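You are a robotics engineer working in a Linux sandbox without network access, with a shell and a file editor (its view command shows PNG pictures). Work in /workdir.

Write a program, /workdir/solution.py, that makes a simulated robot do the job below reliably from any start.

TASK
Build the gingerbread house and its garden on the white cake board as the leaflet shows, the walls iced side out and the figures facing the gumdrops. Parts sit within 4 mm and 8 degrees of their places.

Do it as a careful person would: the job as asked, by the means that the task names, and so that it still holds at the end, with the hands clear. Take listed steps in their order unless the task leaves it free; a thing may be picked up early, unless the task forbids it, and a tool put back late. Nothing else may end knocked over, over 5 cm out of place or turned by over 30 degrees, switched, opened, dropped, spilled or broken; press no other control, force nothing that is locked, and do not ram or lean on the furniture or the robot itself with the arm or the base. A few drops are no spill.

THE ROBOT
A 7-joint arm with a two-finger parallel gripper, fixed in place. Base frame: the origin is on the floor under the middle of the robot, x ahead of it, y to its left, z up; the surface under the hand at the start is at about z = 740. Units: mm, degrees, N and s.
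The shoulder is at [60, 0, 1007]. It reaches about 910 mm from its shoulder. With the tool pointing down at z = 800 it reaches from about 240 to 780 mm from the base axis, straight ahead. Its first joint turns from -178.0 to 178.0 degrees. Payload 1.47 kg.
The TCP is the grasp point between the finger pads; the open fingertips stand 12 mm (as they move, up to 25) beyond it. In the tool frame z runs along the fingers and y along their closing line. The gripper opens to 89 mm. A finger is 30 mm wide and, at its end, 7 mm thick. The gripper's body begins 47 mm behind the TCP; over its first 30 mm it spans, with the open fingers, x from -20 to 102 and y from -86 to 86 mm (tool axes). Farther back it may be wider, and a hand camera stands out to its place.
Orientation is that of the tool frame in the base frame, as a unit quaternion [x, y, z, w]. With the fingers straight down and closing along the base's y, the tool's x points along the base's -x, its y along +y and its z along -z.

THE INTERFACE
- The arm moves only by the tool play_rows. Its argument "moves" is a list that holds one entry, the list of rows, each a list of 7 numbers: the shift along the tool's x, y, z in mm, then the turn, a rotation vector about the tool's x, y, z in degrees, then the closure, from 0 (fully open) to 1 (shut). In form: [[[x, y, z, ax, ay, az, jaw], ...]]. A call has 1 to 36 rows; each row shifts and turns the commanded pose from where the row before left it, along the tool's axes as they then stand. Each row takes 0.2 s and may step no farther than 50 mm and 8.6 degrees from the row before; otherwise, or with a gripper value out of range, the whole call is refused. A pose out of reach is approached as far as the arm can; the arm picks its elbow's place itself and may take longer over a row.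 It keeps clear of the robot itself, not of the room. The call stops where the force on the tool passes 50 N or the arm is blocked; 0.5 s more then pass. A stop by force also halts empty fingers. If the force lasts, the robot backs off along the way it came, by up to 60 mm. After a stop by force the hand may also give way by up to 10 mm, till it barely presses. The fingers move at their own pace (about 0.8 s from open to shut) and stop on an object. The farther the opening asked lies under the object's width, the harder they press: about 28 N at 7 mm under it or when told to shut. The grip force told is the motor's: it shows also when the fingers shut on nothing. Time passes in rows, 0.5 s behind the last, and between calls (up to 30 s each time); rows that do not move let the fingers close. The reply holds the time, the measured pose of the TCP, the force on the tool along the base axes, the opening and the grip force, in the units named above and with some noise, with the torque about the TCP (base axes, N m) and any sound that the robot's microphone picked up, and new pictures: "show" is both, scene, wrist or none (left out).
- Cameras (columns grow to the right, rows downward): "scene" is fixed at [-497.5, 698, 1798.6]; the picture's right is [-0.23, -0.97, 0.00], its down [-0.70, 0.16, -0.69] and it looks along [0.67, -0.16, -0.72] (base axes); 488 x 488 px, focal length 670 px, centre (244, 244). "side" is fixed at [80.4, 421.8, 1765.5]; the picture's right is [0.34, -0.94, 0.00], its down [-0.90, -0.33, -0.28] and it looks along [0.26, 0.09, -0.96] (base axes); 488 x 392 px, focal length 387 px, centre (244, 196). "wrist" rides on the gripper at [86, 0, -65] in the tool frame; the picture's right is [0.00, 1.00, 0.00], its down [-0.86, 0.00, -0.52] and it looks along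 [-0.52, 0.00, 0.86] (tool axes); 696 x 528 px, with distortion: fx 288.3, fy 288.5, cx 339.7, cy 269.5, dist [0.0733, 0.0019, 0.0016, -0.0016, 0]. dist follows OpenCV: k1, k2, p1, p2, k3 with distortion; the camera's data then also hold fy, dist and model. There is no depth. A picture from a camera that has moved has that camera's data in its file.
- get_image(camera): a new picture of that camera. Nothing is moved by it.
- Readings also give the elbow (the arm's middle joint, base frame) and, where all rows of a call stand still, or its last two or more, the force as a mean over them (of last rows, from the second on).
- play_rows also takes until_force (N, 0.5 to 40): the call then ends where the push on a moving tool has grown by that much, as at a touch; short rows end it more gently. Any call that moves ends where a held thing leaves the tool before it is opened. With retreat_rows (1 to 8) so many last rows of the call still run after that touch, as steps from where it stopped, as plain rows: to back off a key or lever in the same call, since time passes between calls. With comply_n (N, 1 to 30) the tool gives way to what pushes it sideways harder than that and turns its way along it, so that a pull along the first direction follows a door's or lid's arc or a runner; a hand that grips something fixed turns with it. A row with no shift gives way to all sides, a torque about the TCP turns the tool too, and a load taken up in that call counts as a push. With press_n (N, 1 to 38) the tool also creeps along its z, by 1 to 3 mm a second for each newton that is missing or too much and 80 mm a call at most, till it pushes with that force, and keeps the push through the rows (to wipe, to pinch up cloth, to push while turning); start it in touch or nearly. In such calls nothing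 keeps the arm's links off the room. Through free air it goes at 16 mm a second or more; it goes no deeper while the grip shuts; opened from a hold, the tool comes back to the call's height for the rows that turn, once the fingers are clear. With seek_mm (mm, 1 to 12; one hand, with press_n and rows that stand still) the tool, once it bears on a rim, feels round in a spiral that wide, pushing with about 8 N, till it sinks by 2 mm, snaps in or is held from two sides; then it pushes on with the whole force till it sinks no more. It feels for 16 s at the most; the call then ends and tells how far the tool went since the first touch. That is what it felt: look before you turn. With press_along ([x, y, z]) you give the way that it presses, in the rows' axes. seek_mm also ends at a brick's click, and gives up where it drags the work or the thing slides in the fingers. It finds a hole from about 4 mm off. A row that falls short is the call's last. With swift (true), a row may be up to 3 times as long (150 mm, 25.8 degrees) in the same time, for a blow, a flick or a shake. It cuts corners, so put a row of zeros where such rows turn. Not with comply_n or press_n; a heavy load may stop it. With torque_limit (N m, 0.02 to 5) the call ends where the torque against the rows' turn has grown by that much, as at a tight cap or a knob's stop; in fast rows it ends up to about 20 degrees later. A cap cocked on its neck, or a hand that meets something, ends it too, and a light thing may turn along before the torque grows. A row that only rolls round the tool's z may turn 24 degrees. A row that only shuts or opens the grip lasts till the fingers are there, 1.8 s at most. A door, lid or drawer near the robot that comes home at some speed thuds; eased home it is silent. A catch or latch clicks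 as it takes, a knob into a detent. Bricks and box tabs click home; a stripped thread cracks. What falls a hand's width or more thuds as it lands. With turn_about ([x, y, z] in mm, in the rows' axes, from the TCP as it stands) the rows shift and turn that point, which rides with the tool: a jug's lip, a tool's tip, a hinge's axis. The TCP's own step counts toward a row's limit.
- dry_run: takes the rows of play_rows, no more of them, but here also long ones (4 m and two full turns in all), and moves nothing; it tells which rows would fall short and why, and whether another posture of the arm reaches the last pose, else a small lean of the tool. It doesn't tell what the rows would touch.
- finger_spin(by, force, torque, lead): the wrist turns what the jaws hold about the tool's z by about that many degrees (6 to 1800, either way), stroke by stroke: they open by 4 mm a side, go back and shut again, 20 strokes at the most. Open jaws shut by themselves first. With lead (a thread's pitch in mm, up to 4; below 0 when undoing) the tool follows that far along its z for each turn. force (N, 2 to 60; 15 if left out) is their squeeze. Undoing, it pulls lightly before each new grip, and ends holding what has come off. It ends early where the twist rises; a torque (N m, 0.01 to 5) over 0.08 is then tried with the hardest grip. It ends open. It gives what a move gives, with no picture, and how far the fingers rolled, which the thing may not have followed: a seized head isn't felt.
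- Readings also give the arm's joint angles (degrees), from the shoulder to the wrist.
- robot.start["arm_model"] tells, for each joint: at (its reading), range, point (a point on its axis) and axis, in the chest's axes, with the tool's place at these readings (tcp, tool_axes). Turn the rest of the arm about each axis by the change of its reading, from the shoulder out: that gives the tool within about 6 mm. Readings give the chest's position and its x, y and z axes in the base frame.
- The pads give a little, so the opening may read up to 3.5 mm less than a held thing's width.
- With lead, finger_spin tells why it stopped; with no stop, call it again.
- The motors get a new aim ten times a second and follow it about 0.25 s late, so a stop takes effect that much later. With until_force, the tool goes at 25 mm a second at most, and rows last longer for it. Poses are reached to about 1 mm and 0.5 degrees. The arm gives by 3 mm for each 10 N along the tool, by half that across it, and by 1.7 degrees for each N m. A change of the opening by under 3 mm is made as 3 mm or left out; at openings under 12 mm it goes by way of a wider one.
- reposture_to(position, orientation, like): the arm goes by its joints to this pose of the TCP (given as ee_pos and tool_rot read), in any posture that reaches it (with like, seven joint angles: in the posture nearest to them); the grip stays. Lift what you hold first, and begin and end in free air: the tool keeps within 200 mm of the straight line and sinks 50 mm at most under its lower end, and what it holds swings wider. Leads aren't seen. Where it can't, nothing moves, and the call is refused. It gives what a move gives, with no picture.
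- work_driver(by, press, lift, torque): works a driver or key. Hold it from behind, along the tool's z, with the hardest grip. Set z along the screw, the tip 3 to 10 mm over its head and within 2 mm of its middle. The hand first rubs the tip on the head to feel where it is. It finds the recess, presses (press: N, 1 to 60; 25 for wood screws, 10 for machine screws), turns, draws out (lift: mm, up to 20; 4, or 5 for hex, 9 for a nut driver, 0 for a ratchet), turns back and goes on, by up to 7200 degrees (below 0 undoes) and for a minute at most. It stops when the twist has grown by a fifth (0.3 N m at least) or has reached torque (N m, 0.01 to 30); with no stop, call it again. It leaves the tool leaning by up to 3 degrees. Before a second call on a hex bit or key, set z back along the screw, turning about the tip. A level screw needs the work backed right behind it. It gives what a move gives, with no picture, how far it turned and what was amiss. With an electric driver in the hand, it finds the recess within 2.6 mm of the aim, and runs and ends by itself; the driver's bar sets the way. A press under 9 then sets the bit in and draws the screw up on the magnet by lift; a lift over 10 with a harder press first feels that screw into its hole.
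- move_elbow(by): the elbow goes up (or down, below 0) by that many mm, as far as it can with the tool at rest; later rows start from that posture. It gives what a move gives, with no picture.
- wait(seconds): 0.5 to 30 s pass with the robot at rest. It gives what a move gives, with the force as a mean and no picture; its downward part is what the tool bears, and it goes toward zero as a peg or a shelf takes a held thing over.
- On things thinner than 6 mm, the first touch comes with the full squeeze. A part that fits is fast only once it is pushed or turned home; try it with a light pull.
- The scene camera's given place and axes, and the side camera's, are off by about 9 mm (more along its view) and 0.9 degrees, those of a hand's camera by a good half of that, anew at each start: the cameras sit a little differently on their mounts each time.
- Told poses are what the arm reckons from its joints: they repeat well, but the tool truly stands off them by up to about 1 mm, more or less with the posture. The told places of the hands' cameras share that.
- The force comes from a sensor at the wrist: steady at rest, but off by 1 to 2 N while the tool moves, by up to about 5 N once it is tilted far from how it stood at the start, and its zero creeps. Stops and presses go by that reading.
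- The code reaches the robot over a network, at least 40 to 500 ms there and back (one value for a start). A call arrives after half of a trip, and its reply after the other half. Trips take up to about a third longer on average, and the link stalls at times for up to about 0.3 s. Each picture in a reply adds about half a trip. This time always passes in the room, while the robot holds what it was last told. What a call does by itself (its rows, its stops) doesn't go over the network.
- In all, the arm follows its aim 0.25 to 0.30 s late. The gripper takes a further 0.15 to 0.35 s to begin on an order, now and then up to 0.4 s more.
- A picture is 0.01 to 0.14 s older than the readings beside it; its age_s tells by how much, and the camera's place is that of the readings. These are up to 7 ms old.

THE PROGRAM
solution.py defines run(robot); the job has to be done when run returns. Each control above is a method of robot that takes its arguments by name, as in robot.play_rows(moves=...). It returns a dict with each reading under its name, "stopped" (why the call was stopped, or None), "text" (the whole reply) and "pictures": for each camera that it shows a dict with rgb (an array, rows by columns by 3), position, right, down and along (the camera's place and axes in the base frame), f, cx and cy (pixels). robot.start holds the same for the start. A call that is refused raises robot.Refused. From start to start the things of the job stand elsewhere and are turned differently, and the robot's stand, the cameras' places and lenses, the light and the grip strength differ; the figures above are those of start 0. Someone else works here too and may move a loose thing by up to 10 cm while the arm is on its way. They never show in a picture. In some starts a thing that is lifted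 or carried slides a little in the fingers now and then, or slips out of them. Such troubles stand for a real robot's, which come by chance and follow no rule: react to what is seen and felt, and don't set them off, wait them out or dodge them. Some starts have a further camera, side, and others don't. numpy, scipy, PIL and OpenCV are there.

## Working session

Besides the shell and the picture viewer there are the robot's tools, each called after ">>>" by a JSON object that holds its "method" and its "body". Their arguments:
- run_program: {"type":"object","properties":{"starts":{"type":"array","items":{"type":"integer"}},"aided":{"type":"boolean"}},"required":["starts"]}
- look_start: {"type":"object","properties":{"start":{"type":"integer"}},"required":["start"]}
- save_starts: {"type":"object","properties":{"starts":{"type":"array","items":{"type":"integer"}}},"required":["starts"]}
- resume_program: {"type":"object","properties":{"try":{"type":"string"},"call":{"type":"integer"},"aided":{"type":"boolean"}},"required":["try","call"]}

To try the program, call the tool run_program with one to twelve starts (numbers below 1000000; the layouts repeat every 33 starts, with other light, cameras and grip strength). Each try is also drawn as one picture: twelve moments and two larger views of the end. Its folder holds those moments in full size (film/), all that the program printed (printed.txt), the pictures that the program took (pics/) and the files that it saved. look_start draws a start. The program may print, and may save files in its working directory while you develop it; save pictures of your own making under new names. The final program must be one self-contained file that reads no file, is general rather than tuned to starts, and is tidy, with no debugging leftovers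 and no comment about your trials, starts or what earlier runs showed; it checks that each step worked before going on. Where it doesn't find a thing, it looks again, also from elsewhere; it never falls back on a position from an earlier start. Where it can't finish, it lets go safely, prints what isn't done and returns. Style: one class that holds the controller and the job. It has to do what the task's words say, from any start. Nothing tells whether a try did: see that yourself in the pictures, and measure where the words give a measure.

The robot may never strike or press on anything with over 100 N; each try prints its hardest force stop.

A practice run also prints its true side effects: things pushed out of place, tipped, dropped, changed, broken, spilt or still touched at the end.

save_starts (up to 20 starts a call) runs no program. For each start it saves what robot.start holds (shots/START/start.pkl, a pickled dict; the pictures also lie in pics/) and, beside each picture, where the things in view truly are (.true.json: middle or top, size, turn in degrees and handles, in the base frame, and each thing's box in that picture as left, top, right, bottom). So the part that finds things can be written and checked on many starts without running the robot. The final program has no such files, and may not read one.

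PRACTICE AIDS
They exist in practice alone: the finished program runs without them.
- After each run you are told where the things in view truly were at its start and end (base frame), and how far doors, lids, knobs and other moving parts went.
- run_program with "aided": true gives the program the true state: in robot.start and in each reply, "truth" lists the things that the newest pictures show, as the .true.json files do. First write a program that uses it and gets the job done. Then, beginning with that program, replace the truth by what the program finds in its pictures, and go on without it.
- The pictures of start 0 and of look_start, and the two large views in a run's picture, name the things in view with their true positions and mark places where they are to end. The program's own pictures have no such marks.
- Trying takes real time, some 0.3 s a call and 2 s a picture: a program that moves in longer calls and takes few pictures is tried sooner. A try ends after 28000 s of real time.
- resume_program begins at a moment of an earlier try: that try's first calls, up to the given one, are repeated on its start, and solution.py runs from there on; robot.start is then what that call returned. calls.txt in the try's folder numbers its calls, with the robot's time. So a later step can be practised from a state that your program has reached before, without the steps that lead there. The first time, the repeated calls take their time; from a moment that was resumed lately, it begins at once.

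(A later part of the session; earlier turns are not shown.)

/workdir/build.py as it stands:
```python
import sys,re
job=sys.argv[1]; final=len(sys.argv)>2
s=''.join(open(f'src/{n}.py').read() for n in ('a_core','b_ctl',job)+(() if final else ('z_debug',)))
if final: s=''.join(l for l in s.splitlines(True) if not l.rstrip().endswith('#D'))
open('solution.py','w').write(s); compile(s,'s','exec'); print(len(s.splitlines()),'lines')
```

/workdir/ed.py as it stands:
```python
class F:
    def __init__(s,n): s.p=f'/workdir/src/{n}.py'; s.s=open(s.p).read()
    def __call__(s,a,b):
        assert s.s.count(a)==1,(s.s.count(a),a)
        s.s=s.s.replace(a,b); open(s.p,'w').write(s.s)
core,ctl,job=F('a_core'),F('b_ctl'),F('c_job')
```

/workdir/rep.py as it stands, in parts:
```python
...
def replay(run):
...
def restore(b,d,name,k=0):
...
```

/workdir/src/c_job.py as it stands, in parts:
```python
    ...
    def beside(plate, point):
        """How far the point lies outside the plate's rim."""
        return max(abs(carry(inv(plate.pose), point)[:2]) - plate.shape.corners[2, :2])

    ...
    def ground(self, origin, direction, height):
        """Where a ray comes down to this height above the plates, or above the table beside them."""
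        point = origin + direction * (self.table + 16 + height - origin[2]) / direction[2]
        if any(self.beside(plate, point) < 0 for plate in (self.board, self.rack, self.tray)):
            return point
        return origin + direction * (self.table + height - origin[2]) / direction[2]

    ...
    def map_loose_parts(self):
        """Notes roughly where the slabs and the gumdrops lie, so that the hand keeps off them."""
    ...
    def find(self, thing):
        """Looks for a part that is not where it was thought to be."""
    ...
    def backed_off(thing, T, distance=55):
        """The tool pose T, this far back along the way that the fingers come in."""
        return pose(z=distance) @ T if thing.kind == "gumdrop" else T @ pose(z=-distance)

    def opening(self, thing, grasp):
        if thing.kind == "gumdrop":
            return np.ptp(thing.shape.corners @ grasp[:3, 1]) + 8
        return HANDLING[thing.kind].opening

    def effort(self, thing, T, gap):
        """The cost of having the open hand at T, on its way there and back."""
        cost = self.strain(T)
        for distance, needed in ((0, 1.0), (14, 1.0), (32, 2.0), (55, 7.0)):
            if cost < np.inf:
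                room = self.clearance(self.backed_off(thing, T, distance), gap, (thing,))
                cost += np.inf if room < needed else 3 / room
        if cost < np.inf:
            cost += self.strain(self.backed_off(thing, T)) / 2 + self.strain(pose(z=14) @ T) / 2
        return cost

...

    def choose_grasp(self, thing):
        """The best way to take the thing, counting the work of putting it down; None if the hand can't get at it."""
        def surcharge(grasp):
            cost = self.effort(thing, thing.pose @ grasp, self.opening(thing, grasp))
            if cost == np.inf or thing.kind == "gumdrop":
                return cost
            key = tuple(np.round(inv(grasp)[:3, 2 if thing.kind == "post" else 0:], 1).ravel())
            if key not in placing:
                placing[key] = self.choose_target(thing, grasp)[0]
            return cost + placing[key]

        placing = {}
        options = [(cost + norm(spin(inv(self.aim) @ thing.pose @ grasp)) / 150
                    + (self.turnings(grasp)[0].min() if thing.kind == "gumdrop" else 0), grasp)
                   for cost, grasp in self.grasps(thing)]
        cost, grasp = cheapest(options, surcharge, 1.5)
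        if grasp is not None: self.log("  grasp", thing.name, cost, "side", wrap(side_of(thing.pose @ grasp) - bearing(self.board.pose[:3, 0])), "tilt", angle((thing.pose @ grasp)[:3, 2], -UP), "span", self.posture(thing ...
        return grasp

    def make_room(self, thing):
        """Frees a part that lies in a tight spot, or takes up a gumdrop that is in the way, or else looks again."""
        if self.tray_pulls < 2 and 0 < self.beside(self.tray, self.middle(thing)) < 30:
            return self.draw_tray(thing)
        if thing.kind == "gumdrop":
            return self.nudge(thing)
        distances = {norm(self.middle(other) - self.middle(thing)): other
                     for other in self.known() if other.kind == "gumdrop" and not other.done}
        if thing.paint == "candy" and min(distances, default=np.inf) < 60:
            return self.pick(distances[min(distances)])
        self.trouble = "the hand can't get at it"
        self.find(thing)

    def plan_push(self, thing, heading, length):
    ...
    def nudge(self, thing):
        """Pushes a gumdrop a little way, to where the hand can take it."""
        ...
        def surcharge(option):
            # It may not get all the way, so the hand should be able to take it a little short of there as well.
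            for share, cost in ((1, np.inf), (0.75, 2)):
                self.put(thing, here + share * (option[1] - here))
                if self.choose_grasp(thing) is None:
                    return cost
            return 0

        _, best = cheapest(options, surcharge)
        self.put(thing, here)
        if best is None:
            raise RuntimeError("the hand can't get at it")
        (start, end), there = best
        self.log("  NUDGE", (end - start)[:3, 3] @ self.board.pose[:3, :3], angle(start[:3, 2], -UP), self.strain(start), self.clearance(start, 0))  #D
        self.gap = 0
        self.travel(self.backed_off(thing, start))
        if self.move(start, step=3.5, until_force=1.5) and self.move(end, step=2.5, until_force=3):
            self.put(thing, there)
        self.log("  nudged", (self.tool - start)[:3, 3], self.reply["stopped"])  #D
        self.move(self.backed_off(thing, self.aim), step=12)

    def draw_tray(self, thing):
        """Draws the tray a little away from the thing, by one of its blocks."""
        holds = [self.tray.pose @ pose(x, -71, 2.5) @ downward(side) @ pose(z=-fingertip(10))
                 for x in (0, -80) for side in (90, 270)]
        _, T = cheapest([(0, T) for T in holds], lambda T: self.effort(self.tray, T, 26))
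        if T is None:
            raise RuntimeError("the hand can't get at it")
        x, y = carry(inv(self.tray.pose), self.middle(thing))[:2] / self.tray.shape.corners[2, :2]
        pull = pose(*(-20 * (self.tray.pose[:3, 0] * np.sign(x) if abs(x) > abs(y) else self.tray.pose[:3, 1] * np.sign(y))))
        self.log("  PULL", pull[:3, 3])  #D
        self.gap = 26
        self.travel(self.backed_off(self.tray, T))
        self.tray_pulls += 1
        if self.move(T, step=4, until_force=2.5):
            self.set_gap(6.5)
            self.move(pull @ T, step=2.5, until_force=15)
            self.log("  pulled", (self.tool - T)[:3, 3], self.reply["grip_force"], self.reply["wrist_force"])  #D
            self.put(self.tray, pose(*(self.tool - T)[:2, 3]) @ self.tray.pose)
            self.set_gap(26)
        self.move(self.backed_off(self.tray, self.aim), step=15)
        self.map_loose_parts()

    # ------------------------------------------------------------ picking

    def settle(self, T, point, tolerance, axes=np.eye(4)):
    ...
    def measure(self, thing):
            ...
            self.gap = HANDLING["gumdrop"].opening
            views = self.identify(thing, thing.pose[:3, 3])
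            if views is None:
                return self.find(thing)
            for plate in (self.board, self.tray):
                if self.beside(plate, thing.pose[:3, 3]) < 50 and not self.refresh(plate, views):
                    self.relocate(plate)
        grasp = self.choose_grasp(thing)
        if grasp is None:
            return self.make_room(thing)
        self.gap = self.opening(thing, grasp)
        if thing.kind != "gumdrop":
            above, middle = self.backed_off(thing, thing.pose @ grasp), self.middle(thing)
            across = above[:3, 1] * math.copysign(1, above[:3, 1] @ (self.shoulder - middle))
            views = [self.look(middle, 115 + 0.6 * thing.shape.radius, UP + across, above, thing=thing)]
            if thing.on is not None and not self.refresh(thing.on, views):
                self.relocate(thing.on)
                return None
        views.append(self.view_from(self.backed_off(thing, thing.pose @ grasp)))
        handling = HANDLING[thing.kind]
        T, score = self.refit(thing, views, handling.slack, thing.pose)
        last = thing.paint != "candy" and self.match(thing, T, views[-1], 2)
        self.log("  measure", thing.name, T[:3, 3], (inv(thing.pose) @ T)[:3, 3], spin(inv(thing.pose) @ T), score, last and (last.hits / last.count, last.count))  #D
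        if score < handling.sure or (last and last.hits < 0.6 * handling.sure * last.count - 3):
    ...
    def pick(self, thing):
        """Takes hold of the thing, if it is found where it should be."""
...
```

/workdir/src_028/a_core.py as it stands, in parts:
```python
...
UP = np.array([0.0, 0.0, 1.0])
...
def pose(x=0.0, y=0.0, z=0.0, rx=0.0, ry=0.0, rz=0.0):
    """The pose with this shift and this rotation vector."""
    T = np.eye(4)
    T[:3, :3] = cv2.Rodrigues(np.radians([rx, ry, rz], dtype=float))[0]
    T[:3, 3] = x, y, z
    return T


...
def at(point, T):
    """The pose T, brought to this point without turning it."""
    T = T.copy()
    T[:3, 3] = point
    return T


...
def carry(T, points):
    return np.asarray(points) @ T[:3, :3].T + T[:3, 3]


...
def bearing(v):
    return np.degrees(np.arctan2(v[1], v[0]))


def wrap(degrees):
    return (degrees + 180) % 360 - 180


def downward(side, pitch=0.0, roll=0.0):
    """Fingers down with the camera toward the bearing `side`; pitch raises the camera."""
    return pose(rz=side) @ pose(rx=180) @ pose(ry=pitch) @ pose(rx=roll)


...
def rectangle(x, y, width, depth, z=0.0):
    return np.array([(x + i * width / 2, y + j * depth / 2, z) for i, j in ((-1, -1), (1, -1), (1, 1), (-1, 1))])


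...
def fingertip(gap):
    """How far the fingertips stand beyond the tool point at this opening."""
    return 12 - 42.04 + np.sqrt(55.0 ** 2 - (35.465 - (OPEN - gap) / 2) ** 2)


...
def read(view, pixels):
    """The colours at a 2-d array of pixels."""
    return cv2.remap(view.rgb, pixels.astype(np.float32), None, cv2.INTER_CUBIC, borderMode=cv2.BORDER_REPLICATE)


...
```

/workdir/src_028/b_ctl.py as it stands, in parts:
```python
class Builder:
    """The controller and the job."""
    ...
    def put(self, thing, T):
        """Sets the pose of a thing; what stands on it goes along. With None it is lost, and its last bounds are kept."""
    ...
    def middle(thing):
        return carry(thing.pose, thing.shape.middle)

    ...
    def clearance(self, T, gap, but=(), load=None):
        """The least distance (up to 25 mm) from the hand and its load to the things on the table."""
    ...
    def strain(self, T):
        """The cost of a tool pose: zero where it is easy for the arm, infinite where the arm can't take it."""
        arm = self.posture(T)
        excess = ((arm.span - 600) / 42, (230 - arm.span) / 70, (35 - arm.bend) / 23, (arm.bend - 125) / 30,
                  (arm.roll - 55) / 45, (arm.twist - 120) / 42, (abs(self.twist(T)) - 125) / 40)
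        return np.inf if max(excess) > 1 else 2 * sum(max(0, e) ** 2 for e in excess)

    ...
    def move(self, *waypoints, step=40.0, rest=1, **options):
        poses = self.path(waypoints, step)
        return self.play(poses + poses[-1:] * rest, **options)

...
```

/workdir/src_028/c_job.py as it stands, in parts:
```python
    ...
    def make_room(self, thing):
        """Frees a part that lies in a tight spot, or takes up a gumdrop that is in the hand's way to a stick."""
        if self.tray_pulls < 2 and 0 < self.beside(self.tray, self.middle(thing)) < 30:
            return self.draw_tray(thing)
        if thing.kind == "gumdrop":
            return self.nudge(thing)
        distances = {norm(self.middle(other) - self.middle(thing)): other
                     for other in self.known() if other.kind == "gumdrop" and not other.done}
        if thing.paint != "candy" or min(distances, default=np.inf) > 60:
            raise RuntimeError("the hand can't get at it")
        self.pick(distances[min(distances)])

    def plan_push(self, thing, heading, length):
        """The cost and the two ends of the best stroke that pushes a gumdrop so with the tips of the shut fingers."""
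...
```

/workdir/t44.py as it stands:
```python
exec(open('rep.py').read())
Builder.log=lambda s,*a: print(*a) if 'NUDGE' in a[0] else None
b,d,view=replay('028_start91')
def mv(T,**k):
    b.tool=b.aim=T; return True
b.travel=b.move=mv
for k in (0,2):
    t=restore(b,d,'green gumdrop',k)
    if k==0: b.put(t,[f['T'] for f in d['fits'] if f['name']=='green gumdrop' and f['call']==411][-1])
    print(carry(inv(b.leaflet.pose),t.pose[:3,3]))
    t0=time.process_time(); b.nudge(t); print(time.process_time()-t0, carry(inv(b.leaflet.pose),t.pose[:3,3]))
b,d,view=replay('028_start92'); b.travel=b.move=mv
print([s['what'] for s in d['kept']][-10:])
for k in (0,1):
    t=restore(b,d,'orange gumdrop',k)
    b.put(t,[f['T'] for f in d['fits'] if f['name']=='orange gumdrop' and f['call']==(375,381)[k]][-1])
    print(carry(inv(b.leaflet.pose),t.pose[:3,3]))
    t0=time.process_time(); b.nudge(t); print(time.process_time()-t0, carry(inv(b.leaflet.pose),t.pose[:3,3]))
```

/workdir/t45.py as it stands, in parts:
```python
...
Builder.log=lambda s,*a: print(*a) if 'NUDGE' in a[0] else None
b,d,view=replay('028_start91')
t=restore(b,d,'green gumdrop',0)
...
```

```bash
cd /workdir && python - <<'E'
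from ed import *
job('''        for sign, pitch, roll in itertools.product((1, -1), range(-30, 46, 15), (0, 20, 35, 45)):
            T = downward(-90 * sign, pitch, roll * sign) @ pose(pitch / 4, 0, 5 - fingertip(0))
            tips = carry(T, rectangle(0, 0, 30, 14, fingertip(0)))
            stroke = [way @ pose(x - tips[:, 0].max(), 0, -tips[:, 2].min()) @ T for x in (-14, length - 9.5)]
            cost = abs(pitch) / 20 + abs(roll - 25) / 20 + sum(map(self.strain, stroke))
            strokes += [(cost + abs(aside) / 4, [pose(*(aside * way[:3, 1])) @ T for T in stroke])
                        for aside in (0, -4, 4, -8, 8) if abs(aside) + abs(pitch) / 5 < 14]
''','''        for sign, pitch, roll in itertools.product((1, -1), range(-30, 46, 15), (0, 20, 35, 45)):
            T = downward(-90 * sign, pitch, roll * sign) @ pose(pitch / 5, 0, -fingertip(0))
            tips = carry(T, rectangle(0, 0, 30, 14, fingertip(0)))
            stroke = [way @ pose(x - tips[:, 0].max(), 0, -tips[:, 2].min()) @ T for x in (-14, length - 9.5)]
            cost = abs(pitch) / 20 + abs(roll - 25) / 20 + sum(map(self.strain, stroke))
            strokes += [(cost + 2 * abs(aside), [pose(*(aside * (10 - abs(pitch) / 8) * way[:3, 1])) @ T for T in stroke])
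                        for aside in (0, -0.5, 0.5, -1, 1)]
''')
job("range(0, 360, 15), (22, 40)):","range(0, 360, 15), (22, 40, 55)):")
job("np.linspace(8, length, 4)","np.linspace(8, length, 5)")
E
python t44.py
```

```text
[224.56  11.44   8.59]
  NUDGE [31.48 31.45 -0.  ] 48.3588567320902 0.25209408460417887 1.2928932188134468
12.828823605 [253.7   38.85   8.59]
[246.57  42.7    8.49]Traceback (most recent call last):
  File "/workdir/t44.py", line 11, in <module>
    t0=time.process_time(); b.nudge(t); print(time.process_time()-t0, carry(inv(b.leaflet.pose),t.pose[:3,3]))
                            ~~~~~~~^^^
  File "<string>", line 1255, in nudge
RuntimeError: the hand can't get at it
```

```bash
cd /workdir && sed -i 's/restore(b,d,.green gumdrop.,0)/restore(b,d,"green gumdrop",2)/; /^b.put/d' t45.py && python t45.py
```

```text
-43.24548986883958
0 43 [(1.5, 1, -30, 20, -12, 1.5), (1.5, -1, 30, 20, -12, 1.5), (1.3, -1, 45, 35, -12, 3.9), (1.3, -1, 45, 20, -8, 1.6)]
15 58 [(1.7, 1, -15, 35, -8, 2.4), (1.7, 1, -15, 35, -12, 2.4), (1.7, -1, 15, 35, -8, 2.4), (1.7, -1, 15, 35, -12, 2.4)]
30 73 [(2.0, 1, 0, 35, 0, 2.6), (2.0, 1, 0, 35, -4, 2.6), (2.0, 1, 0, 35, -8, 2.5), (2.0, 1, 0, 35, -12, 2.4)]
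45 88 [(2.0, 1, 0, 45, 8, 1.6), (2.0, 1, 0, 45, 4, 1.5), (2.0, 1, 0, 45, 0, 1.5), (2.0, 1, 0, 45, -4, 1.4)]
60 103 [(2.0, 1, 0, 45, 12, 0.8), (2.0, 1, 0, 45, 8, 1.0), (2.0, 1, 0, 45, 4, 1.2), (2.0, 1, 0, 45, 0, 1.5)]
75 118 [(1.7, 1, 15, 45, 12, 0.9), (1.7, 1, 15, 45, 8, 1.2), (1.7, 1, 15, 45, 4, 1.5), (1.7, 1, 15, 45, 0, 1.8)]
90 133 [(1.5, 1, 30, 45, 12, 1.6), (1.5, 1, 30, 45, 8, 2.0), (1.5, 1, 30, 45, 4, 2.4), (1.5, 1, 30, 45, 0, 2.9)]
180 -137 []
195 -122 []
210 -107 []
225 -92 []
240 -77 []
255 -62 [(-38.3, -1, 45, 0, 8, 2.0), (-38.7, -1, 45, 0, 4, 1.7), (-38.9, -1, 45, 0, 12, 2.3), (-40.2, -1, 45, 0, 0, 1.5)]
270 -47 [(-27.8, 1, -30, 0, -12, 5.6), (-27.8, -1, 30, 0, -12, 1.3), (-28.6, 1, -30, 0, -8, 6.0), (-28.6, -1, 30, 0, -8, 1.6)]
285 -32 [(-21.6, -1, 30, 0, -12, 1.3), (-21.8, -1, 30, 0, -8, 1.4), (-22.1, -1, 30, 0, -4, 1.5), (-23.1, -1, 30, 0, 0, 1.8)]
300 -17 [(-14.0, -1, 30, 0, -12, 1.1), (-15.0, -1, 30, 0, -8, 1.2), (-16.2, -1, 30, 0, -4, 1.4), (-18.9, -1, 30, 0, 0, 1.7)]
315 -2 [(-7.2, -1, 45, 0, -12, 1.5), (-7.7, -1, 45, 0, -8, 1.5), (-8.9, -1, 45, 0, -4, 1.5), (-9.0, -1, 30, 0, -12, 1.4)]
330 13 [(-1.0, -1, 45, 0, -12, 1.2), (-2.8, -1, 45, 0, -8, 1.4), (-4.4, -1, 60, 0, 0, 2.4), (-4.4, -1, 60, 0, -4, 2.2)]
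345 28 [(1.0, -1, 45, 10, -12, 1.3), (-0.9, -1, 45, 10, -8, 1.5), (-2.5, -1, 45, 20, -12, 1.5), (-3.6, -1, 45, 10, -4, 1.6)]
```

```bash
cd /workdir && cat > t46.py <<'E'
exec(open('rep.py').read())
Builder.log=lambda s,*a: None
b,d,view=replay('028_start91')
t=restore(b,d,'green gumdrop',0)
P=[[f['T'] for f in d['fits'] if f['name']=='green gumdrop' and f['call']==c][-1] for c in (411,417)]
L=b.leaflet.pose; tip=fingertip(18.5)
for here in P:
    b.put(t,here); res=[]
    for side,pitch,roll,shift in itertools.product(range(0,360,10),(-30,-15,0,15,30,45,60),(0,-10,10,-20,20,-30,30),(0,-5,5,-10,10)):
        R=at(here[:3,3],downward(side+bearing(L[:3,0]),pitch,roll))
        if b.strain(R@pose(shift,0,4-tip))==np.inf: continue
        for depth in (6,3.5,2):
            T=R@pose(shift,0,depth-tip); g=inv(here)@T; gap=b.opening(t,g)
            if carry(T,rectangle(0,0,32,gap+14,fingertip(gap)))[:,2].min()<b.table+1: continue
            r=b.clearance(T,gap,(t,))
            if r>0.3:
                r2=[round(b.clearance(pose(z=z)@T,gap,(t,)),1) for z in (14,32,55)]
                if min(r2)>1: res.append((round(r,1),r2,side,pitch,roll,shift,depth,round(abs(g[2,1]),2),round(b.strain(T),1)))
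    print(carry(inv(L),here[:3,3]),len(res))
    for r in sorted(res)[::-1][:14]: print(r)
E
time python t46.py
```

```text
[224.56  11.44   8.59] 0
[246.57  42.7    8.49] 0
real	0m5.182s
user	0m5.194s
sys	0m0.075s
```

```bash
cd /workdir && cat > t47.py <<'E'
exec(open('rep.py').read())
Builder.log=lambda s,*a: None
b,d,view=replay('028_start91')
t=restore(b,d,'green gumdrop',0)
P=[[f['T'] for f in d['fits'] if f['name']=='green gumdrop' and f['call']==c][-1] for c in (411,417)]
L=b.leaflet.pose
for here in P:
  b.put(t,here); print(carry(inv(L),here[:3,3]))
  for heading in range(195,345,15):
    way = pose(*b.ground(t.pose[:3, 3], -UP, 2), rz=heading); res=[]
    for side, over, lean, aside in itertools.product((0,180), (0,10,20,30), (0,-15,15,-30,30,-45,45), (0,-4,4)):
        T = pose(rx=lean)@pose(ry=over)@downward(side) @ pose(0, 0, 5 - fingertip(0))
        tips = carry(T, rectangle(0, 0, 30, 14, fingertip(0)))
        s,e = [way @ pose(x - tips[:, 0].max(), aside, -tips[:, 2].min()) @ T for x in (-16, 22 - 9.5)]
        st=b.strain(s)+b.strain(e)
        if st<np.inf:
            res.append((round(min(*(b.clearance(pose(z=z) @ s, 0) for z in (0, 12, 30, 55)), b.clearance(e, 0, (t,))),1),side,over,lean,aside,round(st,1)))
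    print(heading, round(wrap(heading-bearing(L[:3,0]))), sorted(res)[::-1][:4])
E
time python t47.py
```

```text
[224.56  11.44   8.59]
195 -122 [(0.6, 180, 20, -15, 4, 2.2), (-1.3, 180, 30, -30, 4, 0.3), (-1.5, 180, 30, -15, 4, 1.2), (-1.6, 180, 20, -15, 0, 2.2)]
210 -107 [(-1.3, 0, 30, -15, 4, 5.5), (-1.6, 180, 30, -15, 4, 0.7), (-1.7, 180, 30, -15, 0, 0.7), (-1.8, 180, 30, -30, 0, 2.4)]
225 -92 [(-6.9, 180, 30, 0, 4, 0.6), (-6.9, 0, 30, 0, 4, 2.0), (-9.0, 180, 30, 0, 0, 0.5), (-9.4, 0, 30, 0, 0, 2.0)]
240 -77 [(-9.1, 0, 30, 0, 4, 1.7), (-9.7, 180, 30, 0, 4, 1.6), (-11.2, 180, 30, 0, 0, 1.3), (-11.9, 0, 30, 0, 0, 1.4)]
255 -62 [(-15.2, 180, 30, 15, 4, 0.2), (-15.8, 0, 30, 15, 4, 0.2), (-16.8, 180, 30, 15, 0, 0.2), (-18.2, 0, 30, 15, 0, 0.2)]
270 -47 [(-17.9, 180, 30, 15, 4, 1.4), (-19.0, 180, 30, 30, 4, 1.0), (-19.0, 0, 30, 15, 4, 1.4), (-19.5, 0, 30, 30, 4, 0.8)]
285 -32 [(-19.5, 0, 30, 45, -4, 1.7), (-20.2, 180, 30, 30, 4, 1.0), (-20.3, 0, 30, 45, 4, 1.5), (-20.3, 0, 30, 30, 4, 0.2)]
300 -17 [(-13.6, 0, 30, 45, -4, 0.4), (-14.2, 180, 30, 30, -4, 3.8), (-14.2, 0, 30, 30, -4, 2.3), (-14.7, 0, 20, 45, -4, 0.7)]
315 -2 [(-10.4, 0, 20, 45, -4, 0.4), (-10.6, 0, 10, 45, -4, 0.3), (-10.8, 180, 10, 30, -4, 2.4), (-10.8, 0, 10, 30, -4, 0.3)]
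330 13 [(-5.7, 0, 0, 45, -4, 0.2), (-6.2, 0, 10, 45, -4, 0.5), (-6.9, 0, 0, 30, -4, 0.1), (-8.7, 0, 0, 45, 0, 0.2)]
[246.57  42.7    8.49]
195 -122 []
210 -107 [(-18.3, 180, 30, 15, 4, 2.5), (-19.9, 180, 30, 15, 0, 2.5), (-23.7, 180, 30, 15, -4, 2.4), (-39.8, 180, 30, 30, 4, 2.0)]
225 -92 [(-15.8, 0, 30, 15, 4, 5.2), (-18.8, 0, 30, 15, 0, 5.2), (-19.6, 180, 30, 15, 4, 2.6), (-21.0, 0, 30, 15, -4, 5.3)]
240 -77 [(-13.4, 0, 30, 15, 4, 2.3), (-16.6, 0, 30, 15, 0, 2.1), (-17.3, 0, 30, 15, -4, 1.9), (-27.7, 0, 20, 30, 4, 4.8)]
255 -62 [(-11.1, 0, 30, 15, -4, 2.7), (-13.8, 0, 30, 30, 4, 3.2), (-14.2, 0, 30, 30, 0, 3.3), (-14.5, 180, 30, 30, 0, 3.3)]
270 -47 [(-6.8, 180, 30, 30, 4, 1.3), (-8.3, 0, 30, 30, 4, 1.3), (-9.6, 180, 30, 30, 0, 1.1), (-9.6, 0, 30, 30, 0, 1.1)]
285 -32 [(-4.4, 180, 30, 30, 0, 3.7), (-4.8, 180, 30, 45, 4, 5.0), (-5.0, 0, 30, 30, 0, 3.5), (-5.1, 0, 30, 45, 4, 1.3)]
300 -17 [(-7.1, 0, 20, 45, 4, 1.1), (-7.8, 0, 30, 45, -4, 3.1), (-8.2, 0, 20, 45, 0, 0.9), (-9.4, 0, 20, 45, -4, 0.7)]
315 -2 [(-9.9, 0, 10, 45, 4, 1.2), (-10.0, 0, 10, 45, 0, 1.0), (-10.2, 0, 10, 45, -4, 0.8), (-11.1, 180, 0, 30, 0, 2.2)]
330 13 [(-10.2, 0, 0, 45, -4, 0.8), (-11.1, 0, 0, 45, 0, 1.0), (-12.0, 0, 0, 45, 4, 1.2)]
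real	0m5.107s
user	0m5.001s
sys	0m0.095s
```

```bash
cd /workdir && python - <<'E'
from ed import *
job('''    def effort(self, thing, T, gap):
        """The cost of having the open hand at T, on its way there and back."""''','''    def effort(self, thing, T, gap, leeway=0.0):
        """The cost of having the open hand at T, on its way there and back; leeway gives up some of its margin."""''')
job("room = self.clearance(self.backed_off(thing, T, distance), gap, (thing,))","room = self.clearance(self.backed_off(thing, T, distance), gap, (thing,)) + leeway")
job("def choose_grasp(self, thing):","def choose_grasp(self, thing, leeway=0.0):")
job("cost = self.effort(thing, thing.pose @ grasp, self.opening(thing, grasp))","cost = self.effort(thing, thing.pose @ grasp, self.opening(thing, grasp), leeway)")
job('''        """Frees a part that lies in a tight spot, or takes up a gumdrop that is in the way, or else looks again."""
        if self.tray_pulls < 2 and 0 < self.beside(self.tray, self.middle(thing)) < 30:
            return self.draw_tray(thing)
        if thing.kind == "gumdrop":
            return self.nudge(thing)
''','''        """Frees a part that lies in a tight spot, or takes up a gumdrop that is in the way. False if it can't."""
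        if self.tray_pulls < 2 and 0 < self.beside(self.tray, self.middle(thing)) < 30 and self.draw_tray(thing):
            return True
        if thing.kind == "gumdrop":
            return self.nudge(thing)
''')
job('''        if thing.paint == "candy" and min(distances, default=np.inf) < 60:
            return self.pick(distances[min(distances)])
        self.trouble = "the hand can't get at it"
        self.find(thing)
''','''        if thing.paint != "candy" or min(distances, default=np.inf) > 60:
            return False
        self.pick(distances[min(distances)])
        return True
''')
job('''        if best is None:
            raise RuntimeError("the hand can't get at it")
        (start, end), there = best''','''        if best is None:
            return False
        (start, end), there = best''')
job('''        self.move(self.backed_off(thing, self.aim), step=12)

    def draw_tray''','''        self.move(self.backed_off(thing, self.aim), step=12)
        return True

    def draw_tray''')
job('''        if T is None:
            raise RuntimeError("the hand can't get at it")
        x, y =''','''        if T is None:
            return False
        x, y =''')
job('''        self.map_loose_parts()

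    # ---''','''        self.map_loose_parts()
        return True

    # ---''')
job('''        if grasp is None:
            return self.make_room(thing)
''','''        if grasp is None:
            if self.make_room(thing):
                return None
            grasp = self.choose_grasp(thing, leeway=2.5)
        if grasp is None:
            self.trouble = "the hand can't get at it"
            return self.find(thing)
''')
job("((1, np.inf), (0.75, 2))","((1, np.inf), (0.75, 5))")
E
sed -i 's/b.nudge(t); print(/print(b.nudge(t) or b.choose_grasp(t,2.5) is not None); print(/' t44.py; python t44.py
```

```text
[224.56  11.44   8.59]
  NUDGE [31.48 31.45 -0.  ] 48.3588567320902 0.25209408460417887 1.2928932188134468
True
13.519294313 [253.7   38.85   8.59]
[246.57  42.7    8.49]
True
15.722486284999999 [246.57  42.7    8.49]
[('snowman', 0), ('red gumdrop', 0), ('red gumdrop', 1), ('yellow gumdrop', 0), ('green gumdrop', 0), ('orange gumdrop', 0), ('orange gumdrop', 1), ('orange gumdrop', 2), ('orange gumdrop', 3), ('purple gumdrop', 0)]
[196.36 -10.16   7.94]
  NUDGE [44.5  -0.06  0.  ] 29.999999999999996 0.21526966219078147 1.5
True
5.855718753000005 [236.25  -7.21   7.94]
[199.64  -9.8    7.9 ]
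  NUDGE [44.5  -0.06  0.  ] 29.999999999999996 0.19318830107997217 1.4788903063212615
True
5.8884538789999965 [239.53  -6.85   7.9 ]
```

```bash
cd /workdir && python build.py c_job && cp -r src src_029
```

```text
1716 lines
```

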